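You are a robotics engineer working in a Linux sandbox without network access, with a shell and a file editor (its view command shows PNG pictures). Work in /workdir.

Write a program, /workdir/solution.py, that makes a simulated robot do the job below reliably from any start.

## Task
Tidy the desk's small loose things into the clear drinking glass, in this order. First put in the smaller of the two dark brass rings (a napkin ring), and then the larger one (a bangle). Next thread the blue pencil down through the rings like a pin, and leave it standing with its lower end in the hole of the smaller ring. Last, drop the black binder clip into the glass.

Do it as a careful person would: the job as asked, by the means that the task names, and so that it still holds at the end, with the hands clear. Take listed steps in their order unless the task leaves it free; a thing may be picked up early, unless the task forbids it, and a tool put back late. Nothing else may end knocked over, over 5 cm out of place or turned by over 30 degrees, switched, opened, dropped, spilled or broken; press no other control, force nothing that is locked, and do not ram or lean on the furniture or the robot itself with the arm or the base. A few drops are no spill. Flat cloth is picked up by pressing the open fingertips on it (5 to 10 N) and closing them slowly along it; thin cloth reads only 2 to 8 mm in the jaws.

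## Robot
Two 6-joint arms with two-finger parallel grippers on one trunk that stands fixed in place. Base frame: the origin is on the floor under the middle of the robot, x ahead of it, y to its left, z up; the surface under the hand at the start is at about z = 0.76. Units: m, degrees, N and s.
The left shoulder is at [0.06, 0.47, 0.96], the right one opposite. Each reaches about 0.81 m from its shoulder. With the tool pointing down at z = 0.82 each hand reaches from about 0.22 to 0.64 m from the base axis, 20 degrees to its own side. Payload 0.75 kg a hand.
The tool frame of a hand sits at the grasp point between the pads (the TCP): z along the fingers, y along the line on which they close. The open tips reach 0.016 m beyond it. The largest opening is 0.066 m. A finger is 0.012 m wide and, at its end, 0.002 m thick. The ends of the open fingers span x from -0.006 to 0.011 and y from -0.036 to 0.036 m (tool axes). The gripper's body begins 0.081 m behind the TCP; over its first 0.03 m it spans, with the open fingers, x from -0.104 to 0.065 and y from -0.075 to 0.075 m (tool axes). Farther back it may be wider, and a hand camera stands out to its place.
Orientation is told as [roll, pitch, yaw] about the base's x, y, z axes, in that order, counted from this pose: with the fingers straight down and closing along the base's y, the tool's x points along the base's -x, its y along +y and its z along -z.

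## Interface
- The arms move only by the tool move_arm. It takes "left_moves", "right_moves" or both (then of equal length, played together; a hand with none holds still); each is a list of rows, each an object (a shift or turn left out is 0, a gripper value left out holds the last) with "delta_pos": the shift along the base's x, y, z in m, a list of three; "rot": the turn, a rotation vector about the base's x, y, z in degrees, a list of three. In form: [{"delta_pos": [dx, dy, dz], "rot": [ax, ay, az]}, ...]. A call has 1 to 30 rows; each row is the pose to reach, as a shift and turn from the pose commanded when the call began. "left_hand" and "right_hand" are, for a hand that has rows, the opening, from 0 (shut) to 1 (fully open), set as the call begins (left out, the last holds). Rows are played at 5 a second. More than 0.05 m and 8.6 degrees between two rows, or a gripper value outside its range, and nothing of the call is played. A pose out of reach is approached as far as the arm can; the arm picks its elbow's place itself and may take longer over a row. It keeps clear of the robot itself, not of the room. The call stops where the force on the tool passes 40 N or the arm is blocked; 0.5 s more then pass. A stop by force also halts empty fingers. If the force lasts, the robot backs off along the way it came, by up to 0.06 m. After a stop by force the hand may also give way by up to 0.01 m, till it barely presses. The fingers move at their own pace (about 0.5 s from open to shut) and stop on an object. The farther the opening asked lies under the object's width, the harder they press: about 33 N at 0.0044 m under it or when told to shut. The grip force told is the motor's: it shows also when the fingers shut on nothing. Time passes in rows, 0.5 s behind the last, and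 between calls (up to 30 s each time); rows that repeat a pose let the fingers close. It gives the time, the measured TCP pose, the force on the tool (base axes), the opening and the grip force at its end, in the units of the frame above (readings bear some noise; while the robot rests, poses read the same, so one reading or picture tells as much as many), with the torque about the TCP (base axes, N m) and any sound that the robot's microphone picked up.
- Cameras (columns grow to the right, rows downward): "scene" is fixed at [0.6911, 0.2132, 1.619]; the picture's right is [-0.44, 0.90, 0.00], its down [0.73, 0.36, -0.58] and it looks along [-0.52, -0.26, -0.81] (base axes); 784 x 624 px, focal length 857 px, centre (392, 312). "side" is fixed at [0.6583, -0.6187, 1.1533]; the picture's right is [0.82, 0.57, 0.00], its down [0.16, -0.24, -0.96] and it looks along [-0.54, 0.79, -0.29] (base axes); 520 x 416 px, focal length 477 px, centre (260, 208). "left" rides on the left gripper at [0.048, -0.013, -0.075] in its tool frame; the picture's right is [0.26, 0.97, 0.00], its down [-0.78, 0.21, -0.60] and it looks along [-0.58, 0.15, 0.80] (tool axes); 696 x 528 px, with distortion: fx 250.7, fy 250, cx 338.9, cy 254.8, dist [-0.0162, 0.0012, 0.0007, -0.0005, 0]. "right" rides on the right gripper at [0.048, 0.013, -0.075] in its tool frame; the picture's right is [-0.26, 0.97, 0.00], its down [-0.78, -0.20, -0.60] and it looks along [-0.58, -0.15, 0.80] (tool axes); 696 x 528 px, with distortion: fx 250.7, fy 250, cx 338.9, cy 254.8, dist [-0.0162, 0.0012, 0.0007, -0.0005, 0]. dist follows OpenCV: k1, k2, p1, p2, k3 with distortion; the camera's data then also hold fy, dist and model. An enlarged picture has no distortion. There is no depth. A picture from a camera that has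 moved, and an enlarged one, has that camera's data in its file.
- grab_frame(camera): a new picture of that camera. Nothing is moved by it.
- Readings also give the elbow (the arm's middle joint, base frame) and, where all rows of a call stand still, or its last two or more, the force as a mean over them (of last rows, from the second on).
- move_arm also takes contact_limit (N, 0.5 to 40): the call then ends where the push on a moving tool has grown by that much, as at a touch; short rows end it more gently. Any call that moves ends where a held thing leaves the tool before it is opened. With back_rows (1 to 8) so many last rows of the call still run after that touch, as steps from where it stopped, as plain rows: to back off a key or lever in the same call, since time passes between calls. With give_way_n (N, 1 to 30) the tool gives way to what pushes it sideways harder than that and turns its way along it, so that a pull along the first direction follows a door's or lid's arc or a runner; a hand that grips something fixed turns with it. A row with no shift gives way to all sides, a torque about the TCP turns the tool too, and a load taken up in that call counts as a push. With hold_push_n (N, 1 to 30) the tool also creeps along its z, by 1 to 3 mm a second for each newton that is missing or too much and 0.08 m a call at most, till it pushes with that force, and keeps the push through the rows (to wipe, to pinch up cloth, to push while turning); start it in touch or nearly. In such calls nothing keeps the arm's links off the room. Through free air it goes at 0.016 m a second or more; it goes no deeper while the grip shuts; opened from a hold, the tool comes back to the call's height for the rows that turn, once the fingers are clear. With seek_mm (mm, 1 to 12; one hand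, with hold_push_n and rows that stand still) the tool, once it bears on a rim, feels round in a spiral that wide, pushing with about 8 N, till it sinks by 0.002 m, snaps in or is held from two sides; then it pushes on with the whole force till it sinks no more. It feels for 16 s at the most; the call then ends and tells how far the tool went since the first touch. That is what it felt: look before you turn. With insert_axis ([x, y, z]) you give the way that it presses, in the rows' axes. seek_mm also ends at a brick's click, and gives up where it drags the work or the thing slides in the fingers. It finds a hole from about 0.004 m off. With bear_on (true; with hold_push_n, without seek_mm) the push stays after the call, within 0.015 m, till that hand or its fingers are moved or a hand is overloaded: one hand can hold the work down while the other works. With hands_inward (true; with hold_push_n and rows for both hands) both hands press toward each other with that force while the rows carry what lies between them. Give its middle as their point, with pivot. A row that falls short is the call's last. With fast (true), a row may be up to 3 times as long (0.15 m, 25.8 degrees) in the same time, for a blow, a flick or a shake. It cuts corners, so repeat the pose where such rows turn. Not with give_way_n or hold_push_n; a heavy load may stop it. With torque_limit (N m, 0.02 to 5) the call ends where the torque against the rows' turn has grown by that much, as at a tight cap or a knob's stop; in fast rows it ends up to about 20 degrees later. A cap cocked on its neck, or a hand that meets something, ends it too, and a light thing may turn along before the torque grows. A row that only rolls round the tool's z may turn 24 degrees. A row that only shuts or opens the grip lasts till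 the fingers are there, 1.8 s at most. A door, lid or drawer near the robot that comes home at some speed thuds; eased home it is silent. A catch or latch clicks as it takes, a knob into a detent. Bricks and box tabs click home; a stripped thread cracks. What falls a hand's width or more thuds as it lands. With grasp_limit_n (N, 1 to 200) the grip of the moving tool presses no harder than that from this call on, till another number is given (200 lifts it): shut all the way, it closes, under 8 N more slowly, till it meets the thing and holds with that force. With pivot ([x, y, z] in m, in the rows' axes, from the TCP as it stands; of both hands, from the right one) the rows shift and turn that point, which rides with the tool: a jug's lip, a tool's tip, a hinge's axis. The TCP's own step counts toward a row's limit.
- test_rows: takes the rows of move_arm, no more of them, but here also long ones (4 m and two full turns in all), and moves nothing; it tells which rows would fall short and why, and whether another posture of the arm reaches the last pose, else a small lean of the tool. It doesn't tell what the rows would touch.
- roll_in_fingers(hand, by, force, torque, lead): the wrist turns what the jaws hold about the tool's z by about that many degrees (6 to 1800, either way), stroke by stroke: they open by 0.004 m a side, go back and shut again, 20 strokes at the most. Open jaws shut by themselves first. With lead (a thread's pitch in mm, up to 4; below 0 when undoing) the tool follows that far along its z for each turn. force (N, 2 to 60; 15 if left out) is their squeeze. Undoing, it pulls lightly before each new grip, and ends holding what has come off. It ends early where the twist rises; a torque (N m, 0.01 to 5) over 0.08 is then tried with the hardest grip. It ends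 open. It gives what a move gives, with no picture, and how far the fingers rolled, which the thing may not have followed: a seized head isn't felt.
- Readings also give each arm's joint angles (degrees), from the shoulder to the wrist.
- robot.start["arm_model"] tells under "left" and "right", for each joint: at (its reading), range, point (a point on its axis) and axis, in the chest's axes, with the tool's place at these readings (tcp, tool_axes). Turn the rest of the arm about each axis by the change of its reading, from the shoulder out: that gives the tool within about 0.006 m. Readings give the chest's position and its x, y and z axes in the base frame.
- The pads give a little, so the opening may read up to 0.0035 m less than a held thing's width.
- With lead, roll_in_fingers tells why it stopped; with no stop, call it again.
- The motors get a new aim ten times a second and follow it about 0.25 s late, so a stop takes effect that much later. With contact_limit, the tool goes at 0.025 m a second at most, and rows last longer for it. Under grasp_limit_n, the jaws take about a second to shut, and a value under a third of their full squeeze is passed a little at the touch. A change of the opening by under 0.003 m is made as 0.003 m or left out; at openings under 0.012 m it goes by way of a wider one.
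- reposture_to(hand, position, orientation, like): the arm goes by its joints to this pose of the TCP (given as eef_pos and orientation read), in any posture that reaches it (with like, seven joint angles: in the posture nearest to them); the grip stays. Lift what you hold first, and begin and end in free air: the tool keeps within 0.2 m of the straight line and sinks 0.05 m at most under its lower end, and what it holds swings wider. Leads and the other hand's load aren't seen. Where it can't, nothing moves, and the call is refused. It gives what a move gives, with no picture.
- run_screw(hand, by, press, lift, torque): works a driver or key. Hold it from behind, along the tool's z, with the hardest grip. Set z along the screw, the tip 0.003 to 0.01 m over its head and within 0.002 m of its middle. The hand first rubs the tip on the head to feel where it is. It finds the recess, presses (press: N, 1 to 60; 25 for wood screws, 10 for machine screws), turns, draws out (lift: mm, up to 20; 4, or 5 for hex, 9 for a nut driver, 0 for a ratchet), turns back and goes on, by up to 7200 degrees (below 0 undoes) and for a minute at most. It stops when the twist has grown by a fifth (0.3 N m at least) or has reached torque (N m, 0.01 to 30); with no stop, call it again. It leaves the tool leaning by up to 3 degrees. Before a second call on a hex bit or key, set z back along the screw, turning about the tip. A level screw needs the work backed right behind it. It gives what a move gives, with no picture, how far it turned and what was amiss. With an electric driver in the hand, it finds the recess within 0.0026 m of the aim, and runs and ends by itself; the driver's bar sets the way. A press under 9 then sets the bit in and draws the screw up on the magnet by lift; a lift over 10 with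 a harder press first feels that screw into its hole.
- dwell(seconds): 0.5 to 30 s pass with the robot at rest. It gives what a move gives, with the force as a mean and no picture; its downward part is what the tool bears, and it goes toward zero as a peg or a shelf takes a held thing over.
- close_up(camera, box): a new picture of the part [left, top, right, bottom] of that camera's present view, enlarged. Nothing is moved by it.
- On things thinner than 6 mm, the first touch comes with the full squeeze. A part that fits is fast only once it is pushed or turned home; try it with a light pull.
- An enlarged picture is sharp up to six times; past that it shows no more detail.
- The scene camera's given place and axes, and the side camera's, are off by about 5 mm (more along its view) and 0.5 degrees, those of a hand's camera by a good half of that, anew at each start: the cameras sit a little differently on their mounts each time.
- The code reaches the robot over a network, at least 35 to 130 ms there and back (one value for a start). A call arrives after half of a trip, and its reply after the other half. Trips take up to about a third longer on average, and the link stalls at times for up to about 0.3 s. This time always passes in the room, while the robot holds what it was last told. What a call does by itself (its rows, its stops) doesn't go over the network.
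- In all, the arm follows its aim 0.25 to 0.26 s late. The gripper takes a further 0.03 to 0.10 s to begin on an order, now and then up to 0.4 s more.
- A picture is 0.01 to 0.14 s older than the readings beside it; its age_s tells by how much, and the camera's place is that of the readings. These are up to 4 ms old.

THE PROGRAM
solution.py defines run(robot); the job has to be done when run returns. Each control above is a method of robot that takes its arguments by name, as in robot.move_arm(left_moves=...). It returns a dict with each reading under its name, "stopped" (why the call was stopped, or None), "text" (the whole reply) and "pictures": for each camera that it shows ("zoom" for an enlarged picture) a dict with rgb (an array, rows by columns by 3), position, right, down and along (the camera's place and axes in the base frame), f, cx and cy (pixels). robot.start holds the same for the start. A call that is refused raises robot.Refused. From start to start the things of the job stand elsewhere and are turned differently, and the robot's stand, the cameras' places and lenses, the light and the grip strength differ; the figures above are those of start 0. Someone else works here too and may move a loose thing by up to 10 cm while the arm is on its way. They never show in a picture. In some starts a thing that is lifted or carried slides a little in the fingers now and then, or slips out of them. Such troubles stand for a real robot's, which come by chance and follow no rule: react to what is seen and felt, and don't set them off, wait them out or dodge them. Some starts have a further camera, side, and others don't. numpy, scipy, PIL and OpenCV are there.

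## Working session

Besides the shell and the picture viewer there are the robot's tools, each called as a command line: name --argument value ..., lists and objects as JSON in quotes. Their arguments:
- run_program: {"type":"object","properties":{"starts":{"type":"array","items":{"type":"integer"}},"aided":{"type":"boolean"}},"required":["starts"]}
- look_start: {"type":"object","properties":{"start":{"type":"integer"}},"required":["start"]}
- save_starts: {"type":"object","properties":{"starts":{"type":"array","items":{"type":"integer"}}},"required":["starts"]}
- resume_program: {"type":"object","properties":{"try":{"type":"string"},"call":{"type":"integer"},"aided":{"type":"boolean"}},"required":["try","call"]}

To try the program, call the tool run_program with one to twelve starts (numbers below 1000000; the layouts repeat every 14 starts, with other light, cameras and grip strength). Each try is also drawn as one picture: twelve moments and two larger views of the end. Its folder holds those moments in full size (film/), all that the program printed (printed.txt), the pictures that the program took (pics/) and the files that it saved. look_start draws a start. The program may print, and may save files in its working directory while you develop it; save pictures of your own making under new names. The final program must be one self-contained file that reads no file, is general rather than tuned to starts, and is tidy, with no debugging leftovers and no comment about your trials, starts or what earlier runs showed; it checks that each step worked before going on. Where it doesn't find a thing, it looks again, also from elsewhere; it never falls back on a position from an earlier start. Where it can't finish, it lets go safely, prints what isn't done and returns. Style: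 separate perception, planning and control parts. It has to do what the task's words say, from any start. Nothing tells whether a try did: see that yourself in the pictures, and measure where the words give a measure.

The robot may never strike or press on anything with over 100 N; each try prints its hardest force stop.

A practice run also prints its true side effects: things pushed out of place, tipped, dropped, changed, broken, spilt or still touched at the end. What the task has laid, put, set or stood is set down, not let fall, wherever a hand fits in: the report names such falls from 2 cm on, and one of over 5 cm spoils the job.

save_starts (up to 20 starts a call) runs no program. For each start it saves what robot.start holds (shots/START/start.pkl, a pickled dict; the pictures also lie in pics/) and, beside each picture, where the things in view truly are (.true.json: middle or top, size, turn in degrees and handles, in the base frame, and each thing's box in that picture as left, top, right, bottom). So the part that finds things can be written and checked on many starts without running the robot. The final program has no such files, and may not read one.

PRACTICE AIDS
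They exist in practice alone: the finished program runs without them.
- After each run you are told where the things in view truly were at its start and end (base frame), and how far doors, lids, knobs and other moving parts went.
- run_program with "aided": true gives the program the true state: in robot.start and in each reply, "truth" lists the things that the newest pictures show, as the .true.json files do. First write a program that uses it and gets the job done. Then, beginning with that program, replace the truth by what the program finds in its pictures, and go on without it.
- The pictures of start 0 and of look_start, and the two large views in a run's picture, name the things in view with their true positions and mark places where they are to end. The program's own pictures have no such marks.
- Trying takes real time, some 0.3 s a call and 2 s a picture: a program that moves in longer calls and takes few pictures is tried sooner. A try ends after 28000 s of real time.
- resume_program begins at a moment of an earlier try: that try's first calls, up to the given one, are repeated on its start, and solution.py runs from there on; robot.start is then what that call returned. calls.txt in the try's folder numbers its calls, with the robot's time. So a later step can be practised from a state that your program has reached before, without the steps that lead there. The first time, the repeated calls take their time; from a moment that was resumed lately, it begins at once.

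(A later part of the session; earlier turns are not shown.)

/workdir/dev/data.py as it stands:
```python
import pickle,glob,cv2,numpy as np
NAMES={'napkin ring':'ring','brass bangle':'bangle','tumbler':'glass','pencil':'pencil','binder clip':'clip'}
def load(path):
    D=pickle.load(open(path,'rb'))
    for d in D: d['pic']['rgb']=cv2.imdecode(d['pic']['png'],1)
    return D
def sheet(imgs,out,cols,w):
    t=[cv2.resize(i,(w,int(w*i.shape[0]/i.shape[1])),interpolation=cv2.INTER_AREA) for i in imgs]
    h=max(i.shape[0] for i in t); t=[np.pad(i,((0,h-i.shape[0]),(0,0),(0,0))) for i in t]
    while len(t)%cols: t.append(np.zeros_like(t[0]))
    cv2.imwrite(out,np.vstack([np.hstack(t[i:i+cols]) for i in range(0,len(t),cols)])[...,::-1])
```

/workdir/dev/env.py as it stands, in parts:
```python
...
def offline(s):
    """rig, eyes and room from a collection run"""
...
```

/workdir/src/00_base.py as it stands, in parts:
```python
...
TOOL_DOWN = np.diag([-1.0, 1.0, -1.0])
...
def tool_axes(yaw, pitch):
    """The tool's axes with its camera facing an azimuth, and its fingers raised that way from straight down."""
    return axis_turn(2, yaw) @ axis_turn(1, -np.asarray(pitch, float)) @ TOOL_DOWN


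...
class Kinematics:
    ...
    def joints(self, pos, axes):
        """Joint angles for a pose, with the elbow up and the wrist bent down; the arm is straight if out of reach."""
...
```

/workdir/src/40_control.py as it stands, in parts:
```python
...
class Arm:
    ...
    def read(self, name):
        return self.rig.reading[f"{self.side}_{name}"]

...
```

```bash
cd /workdir; grep -v -e ' trim ' runs/022_start0/log.txt | cut -c1-190 | head -150
```

```text
   2.9   TRUE napkin ring [0.239, -0.02, 0.766] 6.0 0
   2.9   TRUE tumbler [0.391, 0.005, 0.806] 66.0 0
   2.9   TRUE brass bangle [0.275, -0.122, 0.766] 121.0 0
   2.9   TRUE pencil [0.239, 0.182, 0.764] 73.0 0
   2.9   TRUE binder clip [0.484, -0.068, 0.768] 14.0 0
  22.6 travel [left [0.3  0.42 1.06] yaw 0 p 0] -> None | [0.2989 0.4202 1.0739] gap 0.0660 F [11. -3.  7.]
  26.6 travel [right [ 0.3  -0.42  1.06] yaw 0 p 0] -> None | [ 0.2976 -0.4218  1.0718] gap 0.0660 F [12.  4.  7.]
  26.6   pic 0 scene call 13
  26.6 glance [] -> {'glass', 'binder clip', 'pencil', 'bangle', 'napkin ring'} 
  26.6 pick [napkin ring] -> Pick(right G(napkin p10 r90 b0.019) yaw 170 c5.5 relay None) 
  35.9 travel [right [ 0.2571 -0.0012  0.8855] yaw 170 p 10 0.0320] -> None | [ 0.2546 -0.0014  0.885 ] gap 0.0319 F [ -8. -18.   0.]
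  35.9   pic 1 right call 16
  35.9 thing [right napkin ring] -> <napkin [ 0.2354 -0.0133  0.7665] [0. 0. 1.] s0.73> 
  37.3   pic 2 right call 18
  37.3 thing [right napkin ring] -> <napkin [ 0.2348 -0.0137  0.7664] [0. 0. 1.] s0.73> 
  43.8 touch_down [right [0.2375 0.0052 0.7776] yaw 170 p 10] -> None | [0.2388 0.0066 0.7799] gap 0.0327 F [-0. -1. 15.]
  45.0 grip [0.0000] -> None | [0.2388 0.0055 0.7797] gap 0.0124 F [ -5. -12.  15.]
  46.2 release [right G(napkin p10 r90 b0.019)] -> Pose([0.3984 0.0165 0.83  ] yaw 120 p 0 c3.2) 
  50.5 travel [right [0.3479 0.0099 0.9658] yaw 120 p 0] -> None | [0.3465 0.0133 0.968 ] gap 0.0122 F [13. 23.  3.]
  50.5   TRUE napkin ring [0.339, -0.001, 0.948] -45.0 18
  50.5   pic 3 right call 29
  50.5 glass [right <napkin [0.3346 0.0037 0.9521] [-0.32 -0.01  0.95] s0.00>] -> 0.0032 
  51.7   TRUE napkin ring [0.348, -0.002, 0.915] -46.0 19
  51.7   pic 4 right call 31
  51.7 glass [right <napkin [0.344  0.0027 0.9186] [-0.34  0.    0.94] s0.00>] -> 0.0015 
  53.9   TRUE napkin ring [0.389, 0.0, 0.877] -46.0 18
  53.9   pic 5 right call 34
  53.9 glass [right <napkin [0.385  0.0049 0.8803] [-0.33  0.01  0.94] s0.00>] -> 0.0017 
  61.0 grip [0.0175] -> None | [0.3966 0.0162 0.8314] gap 0.0171 F [-0. -0.  6.]
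  64.4   TRUE napkin ring [0.392, 0.0, 0.778] -48.0 0
  64.4   pic 6 right call 43
  64.4 align 0.80 shift [ 0.1 -2.   1.1] tilt [-1.1  0.7 -0. ] grain 0.32
  71.1 travel [right [ 0.3  -0.42  1.06] yaw 0 p 0] -> None | [ 0.2998 -0.4203  1.0614] gap 0.0173 F [12.  3.  4.]
  71.1   pic 7 scene call 46
  71.1 align 0.71 shift [2.8 1.7 1.7] tilt [ 0.5 -0.7 -0. ] grain 0.24
  71.1 fit_ring [<napkin [0.3882 0.0079 0.7802] [0. 0. 1.] s0.00> [[-0.008 -0.004  0.     0.004  0.008] [-0.008 -0.004  0.     0.004  0.008] [0 0.0080 0.0160]] arr(7,)] -> <napkin [0.389  0.
  71.1 attempt [napkin ring] -> None 
  71.1   pic 8 scene call 47
  71.1 glance [] -> {'binder clip', 'pencil', 'bangle', 'glass'} 
  71.1 pick [bangle] -> Pick(right G(bangle p0 r-90 b0.029) yaw 270 c0.1 relay None) 
  76.9 travel [right [ 0.3017 -0.1216  0.886 ] yaw 270 p 0 0.0360] -> None | [ 0.2951 -0.1271  0.876 ] gap 0.0362 F [ -7. -13.   1.]
  76.9   pic 9 right call 49
  76.9 thing [right bangle] -> <bangle [ 0.2724 -0.1178  0.766 ] [0. 0. 1.] s0.78> 
  78.3   pic 10 right call 51
  78.3 thing [right bangle] -> <bangle [ 0.2726 -0.1176  0.7668] [0. 0. 1.] s0.77> 
  84.8 touch_down [right [ 0.3016 -0.1201  0.7768] yaw 270 p 0] -> None | [ 0.3032 -0.1192  0.7783] gap 0.0354 F [ 1. -0. 22.]
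  86.0 grip [0.0000] -> None | [ 0.3081 -0.1191  0.7781] gap 0.0126 F [-1. -7. 16.]
  87.2 release [right G(bangle p0 r-90 b0.029)] -> Pose([0.3942 0.0273 0.8772] yaw 350 p 0 c0.1) 
  92.1 travel [right [ 0.3995 -0.055   0.9571] yaw 350 p 0] -> None | [ 0.4    -0.054   0.9587] gap 0.0123 F [-12. -11.  -1.]
  92.1   TRUE brass bangle [0.393, -0.074, 0.93] -163.0 32
  92.1   pic 11 right call 62
  92.1 glass [right <bangle [ 0.3941 -0.0728  0.9351] [-0.09 -0.51  0.85] s0.00>] -> 0.0115 
  93.3   TRUE brass bangle [0.406, -0.063, 0.898] -163.0 31
  93.3   pic 12 right call 64
  93.3 glass [right <bangle [ 0.4071 -0.0617  0.9036] [-0.09 -0.5   0.86] s0.00>] -> 0.0025 
  97.3   TRUE brass bangle [0.397, 0.0, 0.883] -163.0 30
  97.3   pic 13 right call 69
  97.3 glass [right <bangle [0.3976 0.0028 0.8889] [-0.08 -0.48  0.87] s0.00>] -> 0.0051 
  98.3   TRUE brass bangle [0.392, 0.005, 0.877] -163.0 31
  98.3   pic 14 right call 71
  98.3 glass [right <bangle [0.3933 0.0073 0.8832] [-0.09 -0.49  0.87] s0.00>] -> 0.0010 
 106.2 grip [0.0260] -> None | [0.3977 0.0258 0.8657] gap 0.0264 F [4. 4. 5.]
 109.3   TRUE napkin ring [0.392, -0.001, 0.778] -46.0 0
 109.3   TRUE tumbler [0.391, 0.004, 0.806] 67.0 0
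 109.3   TRUE brass bangle [0.391, 0.004, 0.834] -164.0 31
 109.3   pic 15 right call 82
 109.3 align 0.57 shift [ 4.4 -0.1  9.6] tilt [-1.2  3.1 -0. ] grain 0.33
 113.9 travel [right [ 0.3  -0.42  1.06] yaw 0 p 0] -> None | [ 0.3013 -0.42    1.0726] gap 0.0264 F [11.  3.  5.]
 113.9   pic 16 scene call 84
 113.9 align 0.53 shift [-2.2  1.7  9.8] tilt [ 0.  -0.5  0. ] grain 0.24
 113.9 fit_ring [<bangle [0.3923 0.0066 0.8417] [0. 0. 1.] s0.00> [[0] [0] arr(11,)] arr(17,)] -> <bangle [0.3915 0.0066 0.8257] [-0.09 -0.46  0.88] s0.61> 
 113.9 attempt [bangle] -> None 
 113.9   pic 17 scene call 85
 113.9 glance [] -> {'binder clip', 'pencil', 'glass'} 
 113.9 pick [pencil] -> Pick(left G(pencil p-10 r0 b0.035) yaw 74 c14.7 relay Pose([ 0.2862 -0.0551  0.7763] yaw 150 p -10 cinf)) 
 119.8 travel [left [0.2567 0.2614 0.8847] yaw 74 p -10 0.0280] -> None | [0.251  0.2646 0.8796] gap 0.0281 F [ 2. -1.  6.]
 119.8   pic 18 left call 87
 119.8 thing [left pencil] -> <pencil [0.2637 0.2726 0.764 ] [0.28 0.96 0.  ] s0.57> 
 121.2   pic 19 left call 89
 121.2 thing [left pencil] -> <pencil [0.2639 0.2707 0.764 ] [0.28 0.96 0.  ] s0.56> 
 126.8 touch_down [left [0.2552 0.2417 0.7763] yaw 73 p -10] -> None | [0.2565 0.2417 0.775 ] gap 0.0290 F [ 2.  2. 28.]
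 126.8 STOPPED call 96 stopped in row 1 (left hand): the force on the tool passed its limit at 55 N (the readings are from after the stop); the commanded pose is now the measured one
 127.7 grip !! Blocked stopped in row 1 (left hand): the force on the tool passed its limit at 55 N (the readings are from after the stop); the commanded pose is now the measured one
 127.7 attempt !! Blocked stopped in row 1 (left hand): the force on the tool passed its limit at 55 N (the readings are from after the stop); the commanded pose is now the measured one
 132.3 travel [left [0.3  0.42 1.06] yaw 0 p 0] -> None | [0.3025 0.4166 1.0586] gap 0.0256 F [ 0. -1. -9.]
 132.3   TRUE pencil [0.231, 0.182, 0.764] 73.0 10
 132.3   pic 20 scene call 98
 132.3 glance [] -> {'binder clip', 'pencil', 'glass'} 
 132.3 pick [pencil] -> Pick(left G(pencil p20 r180 b0.035) yaw -107 c15.8 relay Pose([ 0.3163 -0.1082  0.7779] yaw 300 p 20 cinf)) 
 139.1 travel [left [0.2535 0.2754 0.8812] yaw 253 p 20 0.0280] -> None | [0.2555 0.278  0.8822] gap 0.0286 F [ 2. -0.  8.]
 139.1   pic 21 left call 100
 139.1 thing [left pencil] -> <pencil [0.2499 0.2666 0.764 ] [0.3  0.95 0.  ] s0.90> 
 140.7   pic 22 left call 102
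 140.7 thing [left pencil] -> <pencil [0.2518 0.265  0.764 ] [0.31 0.95 0.  ] s0.86> 
 147.2 touch_down [left [0.2417 0.234  0.7779] yaw 252 p 20] -> None | [0.2421 0.2344 0.778 ] gap 0.0297 F [-1.  8. 30.]
 147.2 STOPPED call 110 stopped in row 1 (left hand): the force on the tool passed its limit at 63 N (the readings are from after the stop); the commanded pose is now the measured one
 148.1 grip !! Blocked stopped in row 1 (left hand): the force on the tool passed its limit at 63 N (the readings are from after the stop); the commanded pose is now the measured one
 148.1 attempt !! Blocked stopped in row 1 (left hand): the force on the tool passed its limit at 63 N (the readings are from after the stop); the commanded pose is now the measured one
 154.7 travel [left [0.3  0.42 1.06] yaw 0 p 0] -> None | [0.3002 0.4193 1.0599] gap 0.0256 F [ 0.  1. -9.]
 154.7   TRUE pencil [0.219, 0.184, 0.763] 71.0 50
 154.7   pic 23 scene call 113
 154.7 glance [] -> {'binder clip', 'pencil', 'glass'} 
 154.7 pick [pencil] -> Pick(left G(pencil p-10 r0 b0.035) yaw 71 c19.6 relay Pose([ 0.2862 -0.0551  0.7763] yaw 150 p -10 cinf)) 
 160.1 travel [left [0.2393 0.2617 0.8847] yaw 71 p -10 0.0280] -> None | [0.2424 0.2648 0.8845] gap 0.0286 F [ 3. -2.  6.]
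 160.1   pic 24 left call 115
 160.1 thing [left pencil] -> <pencil [0.2468 0.273  0.764 ] [0.32 0.95 0.  ] s0.62> 
 161.7   pic 25 left call 117
 161.7 thing [left pencil] -> <pencil [0.2474 0.2716 0.764 ] [0.32 0.95 0.  ] s0.60> 
 168.2 touch_down [left [0.2377 0.2429 0.7763] yaw 71 p -10] -> None | [0.2403 0.2426 0.775 ] gap 0.0293 F [ 1.  1. 24.]
 168.2 STOPPED call 125 stopped in row 1 (left hand): the force on the tool passed its limit at 57 N (the readings are from after the stop); the commanded pose is now the measured one
 169.0 grip !! Blocked stopped in row 1 (left hand): the force on the tool passed its limit at 57 N (the readings are from after the stop); the commanded pose is now the measured one
 169.0 attempt !! Blocked stopped in row 1 (left hand): the force on the tool passed its limit at 57 N (the readings are from after the stop); the commanded pose is now the measured one
 169.0 TEXT ['heard: thud, thud']
 173.5 travel [left [0.3  0.42 1.06] yaw 0 p 0] -> None | [0.3006 0.4178 1.0597] gap 0.0229 F [ 1. -2. -9.]
 173.5   TRUE pencil [0.168, 0.224, 0.034] 51.0 28
 173.5   pic 26 scene call 127
 173.5 glance [] -> {'binder clip', 'glass'} 
 173.5 pick [pencil] -> Pick(left G(pencil p20 r180 b0.035) yaw -109 c19.3 relay Pose([ 0.3163 -0.1082  0.7779] yaw 300 p 20 cinf)) 
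 180.7 travel [left [0.2491 0.2763 0.8812] yaw 251 p 20 0.0280] -> None | [0.2491 0.2791 0.8798] gap 0.0279 F [ 3. -1.  6.]
 180.7   pic 27 left call 129
 180.7 thing [left pencil] -> None 
 180.7 attempt !! Trouble the pencil is not where it was
 186.1 travel [left [0.3  0.42 1.06] yaw 0 p 0] -> None | [0.2987 0.4165 1.0588] gap 0.0279 F [  0.  -1. -10.]
 186.1   pic 28 scene call 131
 186.1 glance [] -> {'binder clip', 'glass'} 
 188.9 travel [left [0.31 0.2  1.04] yaw 0 p 0 0.0660] -> None | [0.3123 0.2008 1.036 ] gap 0.0658 F [-9. 10. -5.]
 188.9   TRUE pencil [0.168, 0.224, 0.034] 51.0 27
 188.9   pic 29 left call 133
 188.9 glance [left] -> set() 
 192.6 travel [left [0.3  0.42 1.06] yaw 0 p 0] -> None | [0.3    0.4167 1.0663] gap 0.0658 F [11. -3.  5.]
 195.2 travel [right [ 0.31 -0.2   1.04] yaw 0 p 0 0.0660] -> None | [ 0.3092 -0.1978  1.03  ] gap 0.0660 F [ -9. -11.  -5.]
 195.2   TRUE pencil [0.167, 0.224, 0.034] 51.0 26
 195.2   pic 30 right call 136
 195.2 glance [right] -> {'glass'} 
 198.7 travel [right [ 0.3  -0.42  1.06] yaw 0 p 0] -> None | [ 0.3023 -0.4184  1.0664] gap 0.0660 F [13.  2.  4.]
 201.8 travel [left [0.47 0.2  1.04] yaw 0 p 0 0.0660] -> None | [0.4743 0.2014 1.0296] gap 0.0658 F [-20.  13. -10.]
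 201.8   TRUE pencil [0.166, 0.225, 0.034] 50.0 24
 201.8   pic 31 left call 139
 201.8 glance [left] -> {'binder clip'} 
 206.3 travel [left [0.3  0.42 1.06] yaw 0 p 0] -> None | [0.2972 0.421  1.0658] gap 0.0658 F [10. -4.  6.]
 209.4 travel [right [ 0.47 -0.2   1.04] yaw 0 p 0 0.0660] -> None | [ 0.4693 -0.1971  1.0314] gap 0.0660 F [-19. -13. -10.]
 209.4   pic 32 right call 142
 209.4 glance [right] -> {'binder clip'} 
 212.9 travel [right [ 0.3  -0.42  1.06] yaw 0 p 0] -> None | [ 0.3003 -0.4212  1.0682] gap 0.0660 F [11.  2.  8.]
 214.6 travel [left [0.36 0.32 1.04] yaw 0 p 0 0.0660] -> None | [0.3603 0.3209 1.0345] gap 0.0658 F [-11.   6.  -5.]
 214.6   pic 33 left call 145
 214.6 glance [left] -> {'binder clip'} 
 216.7 travel [left [0.3  0.42 1.06] yaw 0 p 0] -> None | [0.3016 0.4181 1.0647] gap 0.0658 F [11. -3.  4.]
 218.3 travel [right [ 0.36 -0.32  1.04] yaw 0 p 0 0.0660] -> None | [ 0.3602 -0.3198  1.0359] gap 0.0660 F [-11.  -6.  -5.]
 218.3   pic 34 right call 148
```

View /workdir/runs/022_start0/film.png

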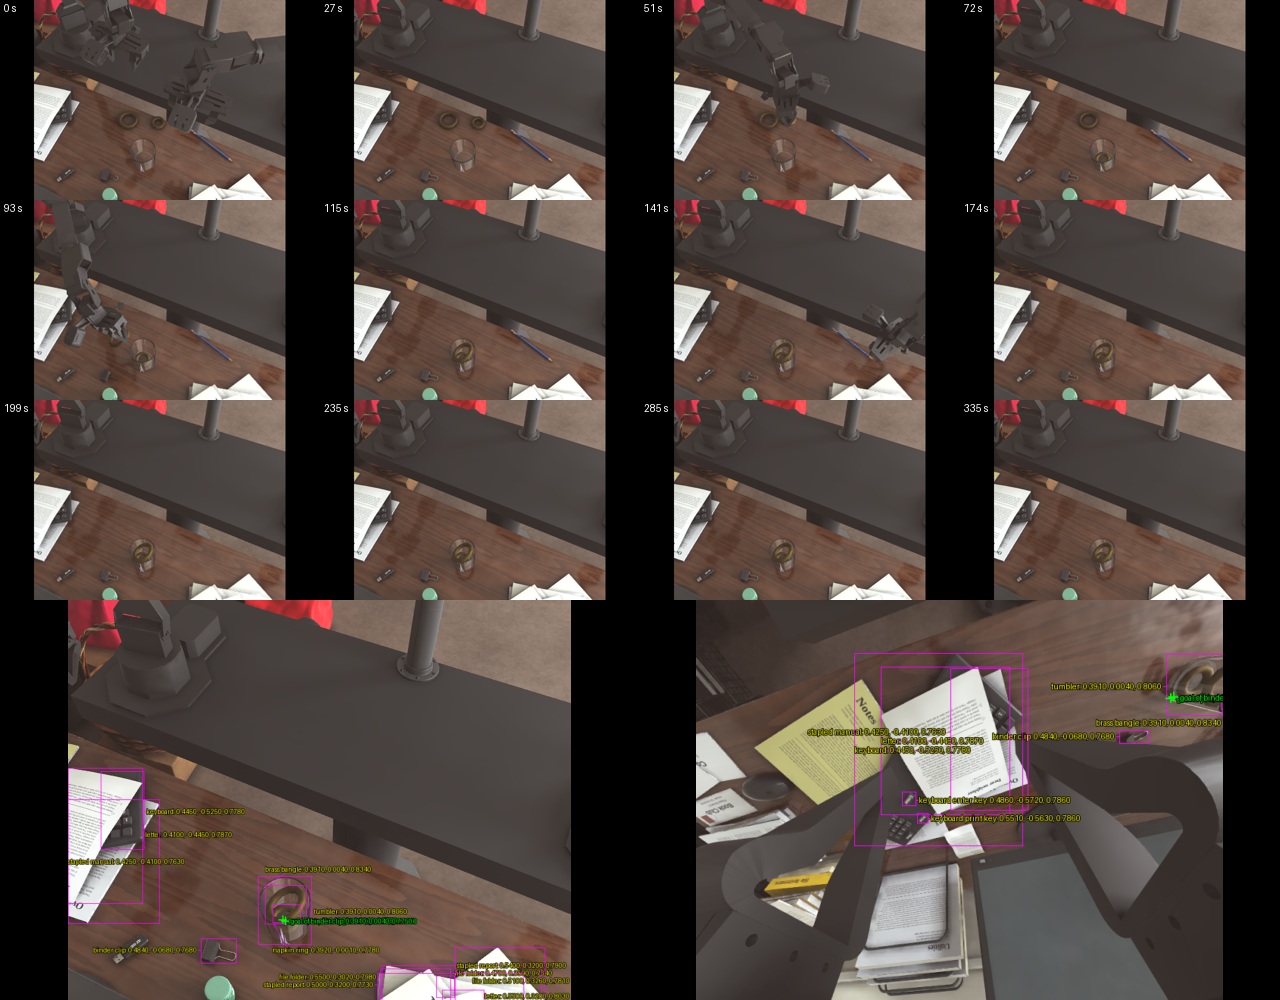

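```bash
cd /workdir; ls -la --time-style=full-iso runs/022_start0 runs/022_start4 | cut -c30-; grep END runs/022_start*/log.txt | rev | cut -c1-60 | rev; sed -n 88,100p runs/022_start0/calls.txt | cut -c1-260; grep -v -e ' trim ' runs/022_start4/log.txt | cut -c1-190 | sed -n '/pick \[pencil/,$p' | head -40
```

```text
 4096 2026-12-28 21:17:44.447721786 +0000 .
 4096 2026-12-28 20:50:06.563670526 +0000 ..
 4229 1970-01-01 00:00:00.000000000 +0000 calls.txt
 4096 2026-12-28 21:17:44.419721785 +0000 film
05121 1970-01-01 00:00:00.000000000 +0000 film.png
19798 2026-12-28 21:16:31.103719519 +0000 log.txt
 4096 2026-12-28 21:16:16.287305490 +0000 pics
  937 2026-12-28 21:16:31.103719519 +0000 printed.txt
31532 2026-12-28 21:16:32.163719551 +0000 rec.pkl
91720 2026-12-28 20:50:06.569401916 +0000 solution.py



 4096 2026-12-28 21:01:26.611691553 +0000 .
 4096 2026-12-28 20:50:06.563670526 +0000 ..
 1737 1970-01-01 00:00:00.000000000 +0000 calls.txt
 4096 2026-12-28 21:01:26.571691552 +0000 film
92818 1970-01-01 00:00:00.000000000 +0000 film.png
 8796 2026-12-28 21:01:04.763690877 +0000 log.txt
 4096 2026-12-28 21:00:50.358412866 +0000 pics
  631 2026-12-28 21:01:04.763690877 +0000 printed.txt
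15624 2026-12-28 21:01:05.195690891 +0000 rec.pkl
91720 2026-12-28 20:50:06.346924772 +0000 solution.py
88 121.2 s move_arm
89 121.3 s grab_frame
90 122.3 s move_arm
91 123.2 s move_arm
92 124.0 s move_arm
93 125.2 s move_arm
94 126.0 s move_arm
95 126.8 s move_arm
96 127.7 s move_arm
97 132.3 s move_arm
98 132.5 s grab_frame
99 139.1 s move_arm
100 139.2 s grab_frame
 110.4 pick [pencil] -> Pick(left G(pencil p-30 r180 b0.14) yaw -6 c5.0 relay None) 
 115.0 travel [left [0.4246 0.1609 0.8708] yaw 354 p -30 0.0280] -> None | [0.3837 0.2497 1.1134] gap 0.0281 F [-21.  11. -14.]
 115.0   pic 17 left call 80
 115.0 thing [left pencil] -> <pencil [0.2272 0.1754 0.764 ] [-0.99  0.13  0.  ] s0.82> 
 119.0   pic 18 left call 82
 119.0 thing [left pencil] -> <pencil [0.2322 0.1667 0.764 ] [-1.   -0.01 -0.  ] s0.38> 
 121.5   pic 19 left call 84
 121.5 thing [left pencil] -> <pencil [0.2295 0.1647 0.764 ] [-1.    0.04 -0.  ] s0.48> 
 123.9   pic 20 left call 86
 123.9 thing [left pencil] -> <pencil [0.2333 0.1666 0.764 ] [-1.    0.09 -0.  ] s0.36> 
 123.9 attempt !! Trouble the pencil does not lie still
 127.5 travel [left [0.3  0.42 1.06] yaw 0 p 0] -> None | [0.4692 0.4097 1.1966] gap 0.0281 F [-26.   2. -22.]
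 127.5   pic 21 scene call 88
 127.5 glance [] -> {'binder clip', 'glass', 'pencil'} 
 127.5 pick [pencil] -> Pick(left G(pencil p30 r0 b0.14) yaw 175 c5.2 relay None) 
 131.6 travel !! Refused the rows must be a list of 1 to 30 entries
 131.6 attempt !! Refused the rows must be a list of 1 to 30 entries
 131.6 Traceback (most recent call last):
  File "solution.py", line 1881, in run
    try: _run(_Robot(robot))
         ~~~~^^^^^^^^^^^^^^^
  File "solution.py", line 1799, in run
    job.do(kind)
    ~~~~~~^^^^^^
  File "solution.py", line 1787, in do
    self.attempt(kind)
    ~~~~~~~~~~~~^^^^^^
  File "solution.py", line 1831, in w
    try: r = fn(*a, **k)
             ~~^^^^^^^^^
  File "solution.py", line 1778, in attempt
    self.take(pick)
    ~~~~~~~~~^^^^^^
  File "solution.py", line 1624, in take
    self.touch_down(arm, *self.approach(pick))
                          ~~~~~~~~~~~~~^^^^^^
  File "solution.py", line 1594, in approach
    self.travel(arm, lookout, axes, FREE_GAP[kind])
    ~~~~~~~~~~~^^^^^^^^^^^^^^^^^^^^^^^^^^^^^^^^^^^^
  File "solution.py", line 1831, in wbash: rev: command not found
bash: rev: command not found
```

```bash
cd /workdir; python dev/rec.py 022_start0 6 7 15 16 19 22; cat dev/env.py | head -40
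```

```text
import sys,glob,time; sys.path.insert(0,'/workdir/dev')
from data import *
for _f in sorted(glob.glob('/workdir/src/[0-4]*.py')): exec(compile(open(_f).read(),_f,'exec'))
np.set_printoptions(precision=4,suppress=True,linewidth=200)
def shotset(s):
    d=pickle.load(open(f'/workdir/shots/{s}/start.pkl','rb')); return d
def axes_of(d,side): return Rotation.from_euler('xyz',d[side+'_orientation'],degrees=True).as_matrix()@TOOL_DOWN
KIND={'napkin ring':RING,'brass bangle':BANGLE,'tumbler':GLASS,'pencil':PENCIL,'binder clip':CLIP}
def true_thing(t):
    k=KIND[t['name']]; c=np.array(t['centre'])
    if k==PENCIL: w=heading(t['yaw']); return Thing(k,c+w*0.086,w)
    if k==CLIP: w=heading(t['yaw']+90); return Thing(k,at_height(c-w*0.0155,REST_Z[k]),w)
    return Thing(k,at_height(c,REST_Z[k]))
def views_of(path):
    """calibrated views of a collection run"""
    D=load(path); gains={d['cam']:white_balance(d['pic']['rgb']) for d in D if d['tag']=='start'}
    mount={}
    for side in('left','right'):
        mount[side]=fit_mount([Shot(side,View(d['pic'],gains[side]),d['tcp'],d['axes'],d['gap']) for d in D if d['cam']==side and d['tag'] in('start','near','far')])
    for d in D:
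        v=View(d['pic'],gains[d['cam']])
        if d['cam'] in mount: v=v.moved(d['axes']@mount[d['cam']]); hide_fingers(v,d['tcp'],d['axes'],d['gap'])
        d['view']=v; d['true']={KIND[t['name']]:true_thing(t) for t in d['truth'] or [] if t['name'] in KIND}
    return D
class FakeRobot:
    def __init__(s,start): s.start=start
def offline(s):
    """rig, eyes and room from a collection run"""
    D=load(f'/workdir/runs/012_start{s}/data.pkl'); st=shotset(s%20)
    st['pictures']={d['cam']:d['pic'] for d in D if d['tag']=='start'}
    rig=Rig(FakeRobot(st)); eyes=Eyes(rig)
    shots=[Shot(d['cam'],View(d['pic'],eyes.gains[d['cam']]),d['pic']['position'] if d['tcp'] is None else d['tcp'],d['axes'],d['gap']) for d in D if d['tag'] in('start','near','far')]
    eyes.first=shots[:4]
    things=eyes.calibrate(shots); room=Room([eyes.corrected(x) for x in shots],things)
    T={}
    for d in D[:10]:
        for t in d['truth'] or []: T[t['name']+(str(t['centre']) if t['name']=='lid' else '')]=t
    return rig,eyes,room,T
```

View /workdir/v/a.png

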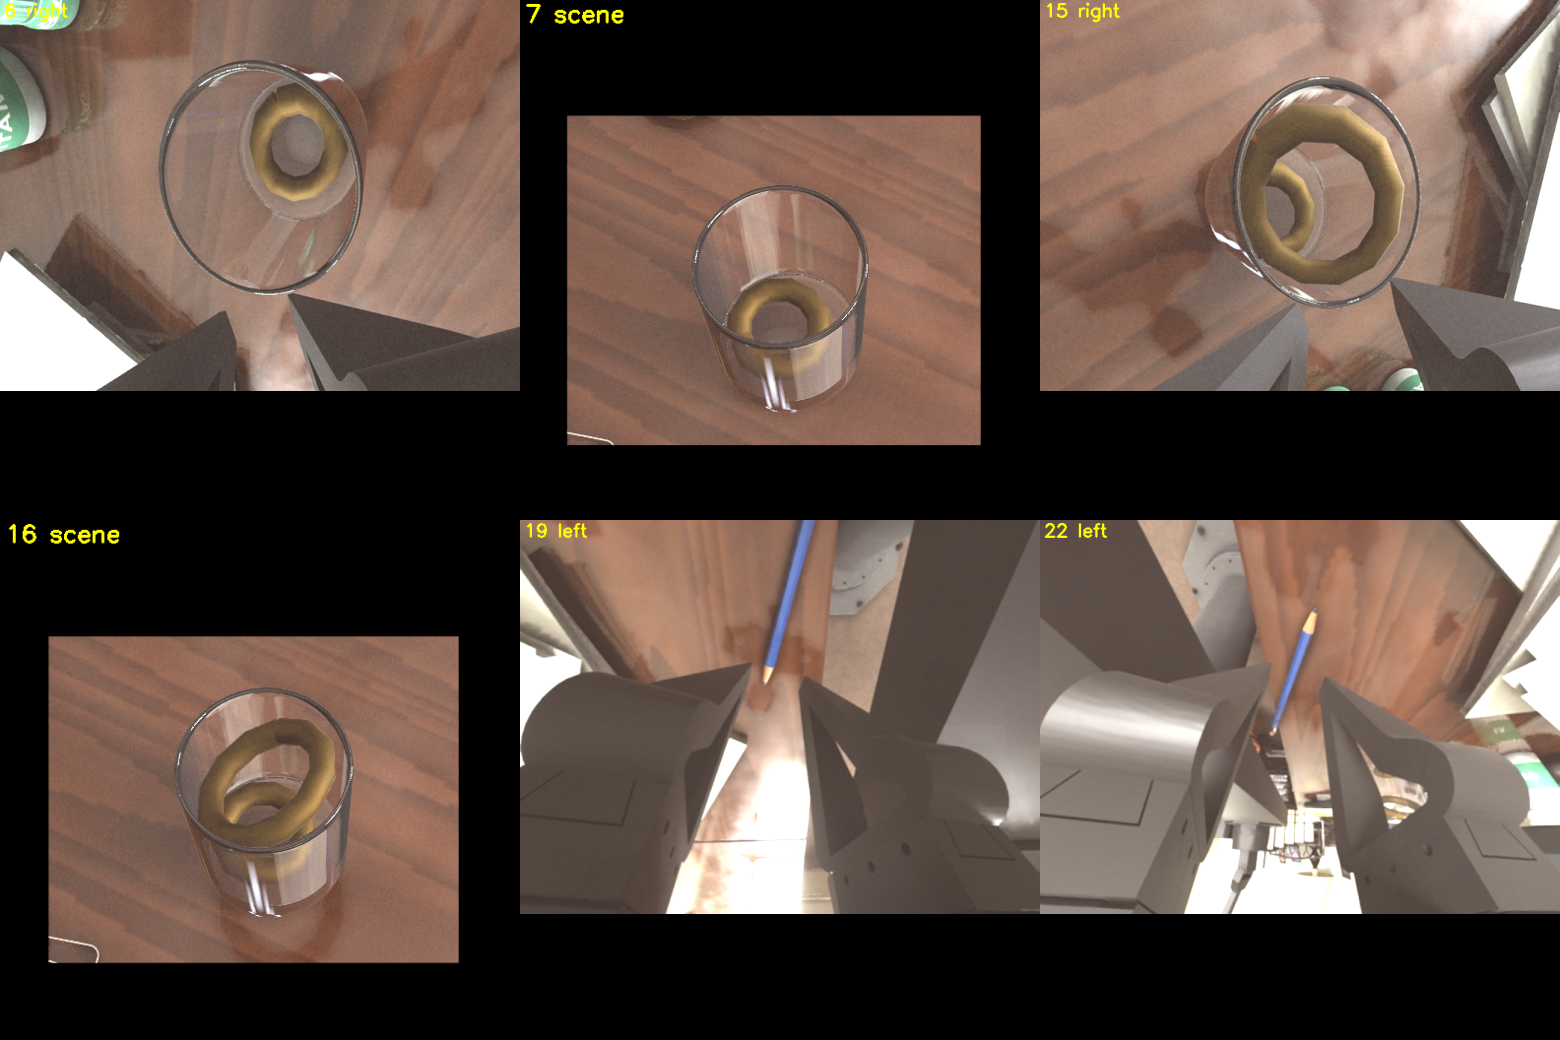

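```bash
cd /workdir; cat runs/022_start4/log.txt | cut -c1-190 | sed -n '/pick \[bangle/,/pick \[pencil/p' | grep -v -e TRUE -e ' pic '; grep END runs/022_start*/log.txt | sed 's/.*cpu/cpu/'; ls runs/022_start4/pics | tail -5; ls -la --time-style=full-iso runs/022_start4/pics | awk '{print $7,$9}' | grep png | cut -c1-8,19- | tr '\n' ' '
```

```text
  64.9 pick [bangle] -> Pick(right G(bangle p0 r90 b0.029) yaw 20 c0.1 relay None) 
  70.9 travel [right [ 0.3782 -0.0316  0.886 ] yaw 20 p 0 0.0360] -> None | [ 0.3724 -0.0368  0.8731] gap 0.0364 F [-12. -17.  -0.]
  70.9 thing [right bangle] -> <bangle [ 0.3677 -0.0061  0.7649] [0. 0. 1.] s0.77> 
  72.3 thing [right bangle] -> <bangle [ 0.3685 -0.0067  0.7652] [0. 0. 1.] s0.78> 
  73.5 trim [[ 0.3808 -0.0331  0.7952]] -> None | [ 0.3812 -0.033   0.7956] gap 0.0364 F [3. 4. 4.]
  75.5 touch_down [right [ 0.3808 -0.0331  0.7752] yaw 20 p 0] -> None | [ 0.3809 -0.0335  0.7776] gap 0.0355 F [-1. -1. 14.]
  76.8 grip [0.0000] -> None | [ 0.3818 -0.0331  0.7776] gap 0.0109 F [ 2.  1. 14.]
  78.0 release [right G(bangle p0 r90 b0.029)] -> Pose([0.3288 0.1226 0.8772] yaw 170 p 0 c0.1) 
  86.1 travel [right [0.2957 0.0471 0.9547] yaw 170 p 0] -> None | [0.295  0.0466 0.9564] gap 0.0109 F [10. 19. -1.]
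  86.1 glass [right <bangle [0.294  0.026  0.9335] [-0.09 -0.48  0.87] s0.00>] -> 0.0034 
  87.3 glass [right <bangle [0.2942 0.0436 0.9004] [-0.09 -0.49  0.87] s0.00>] -> 0.0016 
  90.6 trim [[0.3269 0.122  0.9075]] -> None | [0.3272 0.1226 0.9079] gap 0.0109 F [ -5. -10.  -1.]
  90.6 glass [right <bangle [0.3261 0.102  0.885 ] [-0.08 -0.48  0.87] s0.00>] -> 0.0006 
  94.5 trim [[0.3274 0.1224 0.8891]] -> None | [0.3267 0.1234 0.8889] gap 0.0109 F [-12. -20.  -1.]
  97.4 trim [[0.3274 0.1224 0.8743]] -> None | [0.3275 0.1216 0.8734] gap 0.0109 F [-3. -8.  3.]
  98.6 grip [0.0260] -> None | [0.3257 0.1222 0.8728] gap 0.0260 F [ -5. -14.   1.]
 101.7 align 0.50 shift [-0.4 -1.4  3.1] tilt [-1.9 -0.  -0. ] grain 0.32
 110.4 travel [right [ 0.3  -0.42  1.06] yaw 0 p 0] -> None | [ 0.3009 -0.421   1.0625] gap 0.0260 F [11.  3.  4.]
 110.4 align 0.55 shift [0.1 2.3 4. ] tilt [0.9 0.  0. ] grain 0.25
 110.4 fit_ring [<bangle [0.3264 0.1022 0.8482] [0. 0. 1.] s0.00> [[0] [0] arr(11,)] arr(17,)] -> <bangle [0.3256 0.103  0.8342] [-0.02 -0.64  0.77] s0.61> 
 110.4 attempt [bangle] -> None 
 110.4 glance [] -> {'binder clip', 'glass', 'pencil'} 
 110.4 pick [pencil] -> Pick(left G(pencil p-30 r180 b0.14) yaw -6 c5.0 relay None) 
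cpu 37
cpu 18
100_left.png
102_left.json
102_left.png
105_scene.json
105_scene.png
00:00:00 000_left.png 00:00:00 000_right.png 00:00:00 000_scene.png 00:00:00 000_side.png 00:00:00 003_scene.png 00:00:00 004_left.png 00:00:00 005_right.png 00:00:00 008_scene.png 00:00:00 009_left.png 00:00:00 010_right.png 00:00:00 014_scene.png 00:00:00 016_right.png 00:00:00 019_right.png 00:00:00 027_right.png 00:00:00 030_right.png 00:00:00 035_right.png 00:00:00 049_zoom.png 00:00:00 052_zoom.png 00:00:00 053_scene.png 00:00:00 056_right.png 00:00:00 058_right.png 00:00:00 068_right.png 00:00:00 070_right.png 00:00:00 075_right.png 00:00:00 088_zoom.png 00:00:00 092_zoom.png 00:00:00 093_scene.png 00:00:00 095_left.png 00:00:00 098_left.png 00:00:00 100_left.png 00:00:00 102_left.png 00:00:00 105_scene.png 
```

```bash
cd /workdir; cat > dev/t11.py <<'E'
exec(open('/workdir/dev/env.py').read())
rig,eyes,room,T=offline(4)
arm=rig.arms['left']; kin=arm.kin
q0=kin.joints(np.array([0.3,0.42,1.06]),TOOL_DOWN); q1=kin.joints(np.array([0.4246,0.1609,0.8708]),tool_axes(354,-30))
print(q0,q1); print(kin.limits)
print(kin.skew)
E
python dev/t11.py; python - <<'E'
import json
d=json.load(open('/workdir/runs/022_start4/pics/095_left.json')); print(d)
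E
head -30 runs/022_start4/log.txt | cut -c1-170; cat runs/022_start4/calls.txt | sed -n 76,92p
```

```text
{'position': [0.3733, 0.2462, 1.2007], 'right': [-0.2304, 0.9727, 0.0276], 'down': [0.9611, 0.223, 0.1626], 'along': [0.152, 0.0639, -0.9864], 'f': 250.7, 'cx': 338.9, 'cy': 254.8, 'fy': 250.0, 'dist': [-0.0162, 0.0012, 0.0007, -0.0005, 0], 'model': 'radial', 'age_s': 0.137}
   2.3   TRUE napkin ring [0.333, -0.12, 0.766] -119.0 0
   2.3   TRUE tumbler [0.33, 0.1, 0.806] -90.0 0
   2.3   TRUE brass bangle [0.37, -0.009, 0.766] -115.0 0
   2.3   TRUE pencil [0.314, 0.17, 0.764] 174.0 0
   2.3   TRUE binder clip [0.472, -0.007, 0.768] 180.0 0
  22.2 travel [left [0.3  0.42 1.06] yaw 0 p 0] -> None | [0.3    0.422  1.0707] gap 0.0660 F [13. -4.  7.]
  26.3 travel [right [ 0.3  -0.42  1.06] yaw 0 p 0] -> None | [ 0.2976 -0.4205  1.07  ] gap 0.0660 F [11.  2.  7.]
  26.3   pic 0 scene call 13
  26.3 glance [] -> {'napkin ring', 'bangle', 'glass', 'binder clip', 'pencil'} 
  26.3 pick [napkin ring] -> Pick(right G(napkin p0 r-90 b0.019) yaw 40 c4.3 relay None) 
  31.1 travel [right [ 0.3185 -0.1004  0.886 ] yaw 40 p 0 0.0320] -> None | [ 0.3126 -0.1061  0.8752] gap 0.0319 F [ -8. -12.   1.]
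  31.1   pic 1 right call 15
  31.1 thing [right napkin ring] -> <napkin [ 0.3306 -0.1177  0.7647] [0. 0. 1.] s0.76> 
  32.5   pic 2 right call 17
  32.5 thing [right napkin ring] -> <napkin [ 0.3311 -0.119   0.7649] [0. 0. 1.] s0.77> 
  33.7 trim [[ 0.3208 -0.1029  0.7949]] -> None | [ 0.3209 -0.1034  0.7944] gap 0.0319 F [2. 2. 5.]
  35.7 touch_down [right [ 0.3208 -0.1029  0.7749] yaw 40 p 0] -> None | [ 0.3213 -0.1031  0.7775] gap 0.0324 F [ 3.  2. 19.]
  37.0 grip [0.0000] -> None | [ 0.3223 -0.1033  0.7778] gap 0.0124 F [ 3.  2. 19.]
  38.2 release [right G(napkin p0 r-90 b0.019)] -> Pose([0.333  0.1143 0.8291] yaw 340 p 0 c4.3) 
  42.0 travel [right [0.3351 0.0632 0.9658] yaw 340 p 0] -> None | [0.3337 0.0635 0.962 ] gap 0.0124 F [-11. -24.  -6.]
  42.0   TRUE napkin ring [0.327, 0.049, 0.945] 179.0 17
  42.0   pic 3 right call 24
  42.0 glass [right <napkin [0.3262 0.0499 0.947 ] [-0.12 -0.26  0.96] s0.00>] -> 0.0026 
  43.2   TRUE napkin ring [0.331, 0.057, 0.911] 180.0 17
  43.2   pic 4 right call 26
  43.2 glass [right <napkin [0.3302 0.0578 0.9134] [-0.1  -0.27  0.96] s0.00>] -> 0.0026 
  47.1 trim [[0.3346 0.1128 0.8877]] -> None | [0.334  0.1127 0.8871] gap 0.0124 F [-12. -26.  -3.]
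  47.1   TRUE napkin ring [0.327, 0.098, 0.87] 180.0 17
  47.1   pic 5 right call 31
  47.1 glass [right <napkin [0.3265 0.0992 0.8719] [-0.1  -0.28  0.95] s0.00>] -> 0.0003 
76 110.4 s move_arm
77 110.5 s close_up
78 111.0 s grab_frame
79 115.0 s move_arm
80 115.1 s grab_frame
81 119.0 s move_arm
82 119.1 s grab_frame
83 121.5 s move_arm
84 121.7 s grab_frame
85 123.9 s move_arm
86 124.1 s grab_frame
87 127.5 s move_arm
88 127.6 s grab_frame
89 131.6 s move_armTraceback (most recent call last):
  File "/workdir/dev/t11.py", line 2, in <module>
    rig,eyes,room,T=offline(4)
                    ~~~~~~~^^^
  File "<string>", line 29, in offline
  File "/workdir/dev/data.py", line 4, in load
    D=pickle.load(open(path,'rb'))
                  ~~~~^^^^^^^^^^^
FileNotFoundError: [Errno 2] No such file or directory: '/workdir/runs/012_start4/data.pkl'
```

```bash
cd /workdir; ls runs | tr '\n' ' '; sed -i 's/offline(4)/offline(5)/' dev/t11.py; cat >> dev/t11.py <<'E'
rig,eyes,room,T=offline(0)
arm=rig.arms['left']; kin=arm.kin
print(kin.shoulder)
E
python dev/t11.py; python - <<'E'
import pickle
d=pickle.load(open('/workdir/shots/4/start.pkl','rb')); print({k:v for k,v in d.items() if k not in('pictures','text','arm_model','truth')}); print(d['arm_model']['left'])
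E
```

```text
002_start4 003_start4 004_start4 005_start4 006_start4 006_start5 007_start0 008_start0 008_start4 009_start7 010_start4 011_start4 012_start14 012_start15 012_start16 012_start17 012_start18 012_start19 012_start20 013_start1 014_start1 015_start12 016_start12 017_start12 018_start12 019_start12 020_start0 020_start1 021_start0 021_start4 022_start0 022_start4 {'stopped': None, 'clock': 0.0, 'left_eef_pos': [0.3133, 0.1657, 1.0596], 'left_orientation': [0.5, 0.4, -0.1], 'left_wrist_force': [-0.6, -0.1, 0.0], 'left_moment': [-0.06, -0.03, -0.02], 'left_finger_gap': 0.066, 'left_finger_force': 0.0, 'left_joint angles': [50.2, 7.5, 0.0, 80.6, 0.0, 92.6, 50.1], 'left_elbow': [0.123, 0.3941, 1.25], 'right_eef_pos': [0.3213, -0.1485, 1.0382], 'right_orientation': [-0.6, 0.4, 0.1], 'right_wrist_force': [-0.4, 1.1, -0.3], 'right_moment': [0.01, 0.01, -0.01], 'right_finger_gap': 0.066, 'right_finger_force': 0.0, 'right_joint angles': [50.9, 11.2, 0.0, 79.7, 0.0, 89.8, 50.8], 'right_elbow': [0.134, -0.379, 1.2432], 'chest position': [-0.0002, -0.0002, 0.9601], 'chest axes': [[1.0, -0.0002, 0.0], [0.0002, 1.0, 0.0], [0.0, 0.0, 1.0]]}
{'at': [50.24, 7.51, 0.0, 80.62, 0.01, 92.55, 50.08], 'range': [[-175.0, 175.0], [-104.0, 70.0], [0.0, 0.0], [2.0, 178.0], [-175.0, 175.0], [-105.0, 126.0], [-175.0, 175.0]], 'point': [[0.06, 0.47, -0.0481], [0.06, 0.47, 0.0], [0.06, 0.47, 0.0], [0.1229, 0.3945, 0.2896], [0.2507, 0.2408, 0.2961], [0.3146, 0.164, 0.2994], [0.3138, 0.1649, 0.1947]], 'axis': [[0.0, 0.0, -1.0], [0.7687, 0.6396, 0.0], [0.0, 0.0, 0.0], [0.7687, 0.6396, 0.0], [-0.6392, 0.7683, -0.0326], [0.7687, 0.6396, -0.0001], [0.0077, -0.0091, 0.9999]], 'slides': [False, False, False, False, False, False, False], 'tcp': [0.3132, 0.1658, 0.0997], 'tool_axes': [[-1.0, 0.002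, 0.007], [0.002, 1.0, 0.0091], [-0.007, 0.0091, -0.9999]]}Traceback (most recent call last):
  File "/workdir/dev/t11.py", line 2, in <module>
    rig,eyes,room,T=offline(5)
                    ~~~~~~~^^^
  File "<string>", line 29, in offline
  File "/workdir/dev/data.py", line 4, in load
    D=pickle.load(open(path,'rb'))
                  ~~~~^^^^^^^^^^^
FileNotFoundError: [Errno 2] No such file or directory: '/workdir/runs/012_start5/data.pkl'
```

```bash
cd /workdir; sed -i 's/offline(5)/offline(18)/; s/offline(0)/offline(14)/' dev/t11.py; python dev/t11.py; cat dev/tp.py
```

```text
exec(open('/workdir/dev/env.py').read())
import json,os
def truths(s):
    T={}
    for f in sorted(glob.glob(f'/workdir/shots/{s}/pics/*.true.json')):
        for t in json.load(open(f))['things']: T[t['name']+('' if t['name'] in KIND else str(np.round(t['centre'],2)))]=t
    return T
def fake(s):
    T=truths(s); st=shotset(s); rig=Rig(FakeRobot(st))
    things={k:true_thing(T[n]) for n,k in KIND.items()}
    room=Room.__new__(Room); room.things=things; room.inside=set(); room.back=max(t.spine()[0][:,0].max() for t in things.values())+0.12; room.front=min(t.spine()[0][:,0].min() for t in things.values()); eyes=Eyes(rig)
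    ticks=[np.arange(l,h,room.CELL) for l,h in zip(room.LOW,room.HIGH)]; cells=grid(*ticks).reshape(*map(len,ticks),3)
    filled=np.zeros(cells.shape[:3],bool)
    balm=lambda T:next((np.array(t['centre']) for t in T.values() if t['name']=='balm jar'),np.array([0.54,0.07,0.781]))
    T0=truths(0);T1=truths(4)
    for t,off in [(t,balm(T)-balm(X)) for X in (T0,T1) for t in X.values()]:
        if t['name'] in KIND or 'size' not in t or t['name'].startswith('monit'): continue
        c=np.array(t['centre'])+off; rel=(cells-c)@axis_turn(2,t['yaw'])
        m=(abs(rel[...,0])<t['size'][0]/2)&(abs(rel[...,1])<t['size'][1]/2)
        if t['name'] in('balm jar','vitamin bottle','lid'): m=np.hypot(rel[...,0],rel[...,1])<t['size'][0]/2
        filled|=m&(cells[...,2]<t['foot_top_z'][1]+0.005)
    room.distance=room.CELL*(ndimage.distance_transform_edt(~filled)-ndimage.distance_transform_edt(filled))
    for side,a in rig.arms.items():
        q=a.kin.joints(np.array([0.30,0.42*np.sign(a.kin.shoulder[1]),1.06]),TOOL_DOWN); setq(a,q)
    return rig,room,Planner(rig,room,eyes)
def setq(a,q):
    r=a.rig.reading; j=np.zeros(7); j[a.kin.JOINTS]=q*a.kin.signs; r[a.side+'_joint angles']=j
    p,R=a.kin.chain(q)[2:]; r[a.side+'_eef_pos']=p; r[a.side+'_orientation']=Rotation.from_matrix(R@TOOL_DOWN.T).as_euler('xyz',degrees=True)
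def yp(axes):
    yaw=azimuth_of(axes[:,1])-90; return round(yaw%360),round(float(np.degrees(np.arctan2(axes[:,2]@heading(yaw),-axes[2,2]))))
if __name__=='__main__':
  for s in map(int,sys.argv[1:]):
    rig,room,P=fake(s)
    for kind in (RING,BANGLE,PENCIL,CLIP)[:int(os.environ.get("N",4))]:
        for n in range(3):
            t0=time.time(); p=P.pick(kind); dt=time.time()-t0
            if not np.isfinite(p.cost): print(s,kind,'NONE'); break
            g=p.grip; txt=f'{s} {kind[:6]} {p.arm.side[0]} yaw {p.yaw%360:.0f} p {g.pitch} r{g.round} b{g.back} cost {p.cost:.1f} [{dt:.1f}s]'
            if p.relay:
                room.things[kind]=g.hold().placed(p.relay.pos,p.relay.axes); print(txt,'RELAY',room.things[kind].point.round(2),round(azimuth_of(room.things[kind].way)))
            else:
                r=P.release(p.arm,g); th=g.hold().placed(r.pos,r.axes); print(txt,'rel',yp(r.axes),f'z {th.point[2]:.3f} c {r.cost:.1f}'); break
        G=room.things[GLASS].point
        if kind==RING: room.things[kind]=Thing(kind,at_height(G,0.778))
        if kind==BANGLE: room.things[kind]=Thing(kind,at_height(G,0.834),th.way); high=-unit(th.way*LEVEL)
        if kind==PENCIL: tip=at_height(G-0.008*high,FLOOR_Z); room.things[kind]=Thing(kind,tip,unit(tip-at_height(G+0.0155*high,0.849)))
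        room.inside.add(kind)Traceback (most recent call last):
  File "/workdir/dev/t11.py", line 2, in <module>
    rig,eyes,room,T=offline(18)
                    ~~~~~~~^^^^
  File "<string>", line 32, in offline
KeyError: 'side'
```

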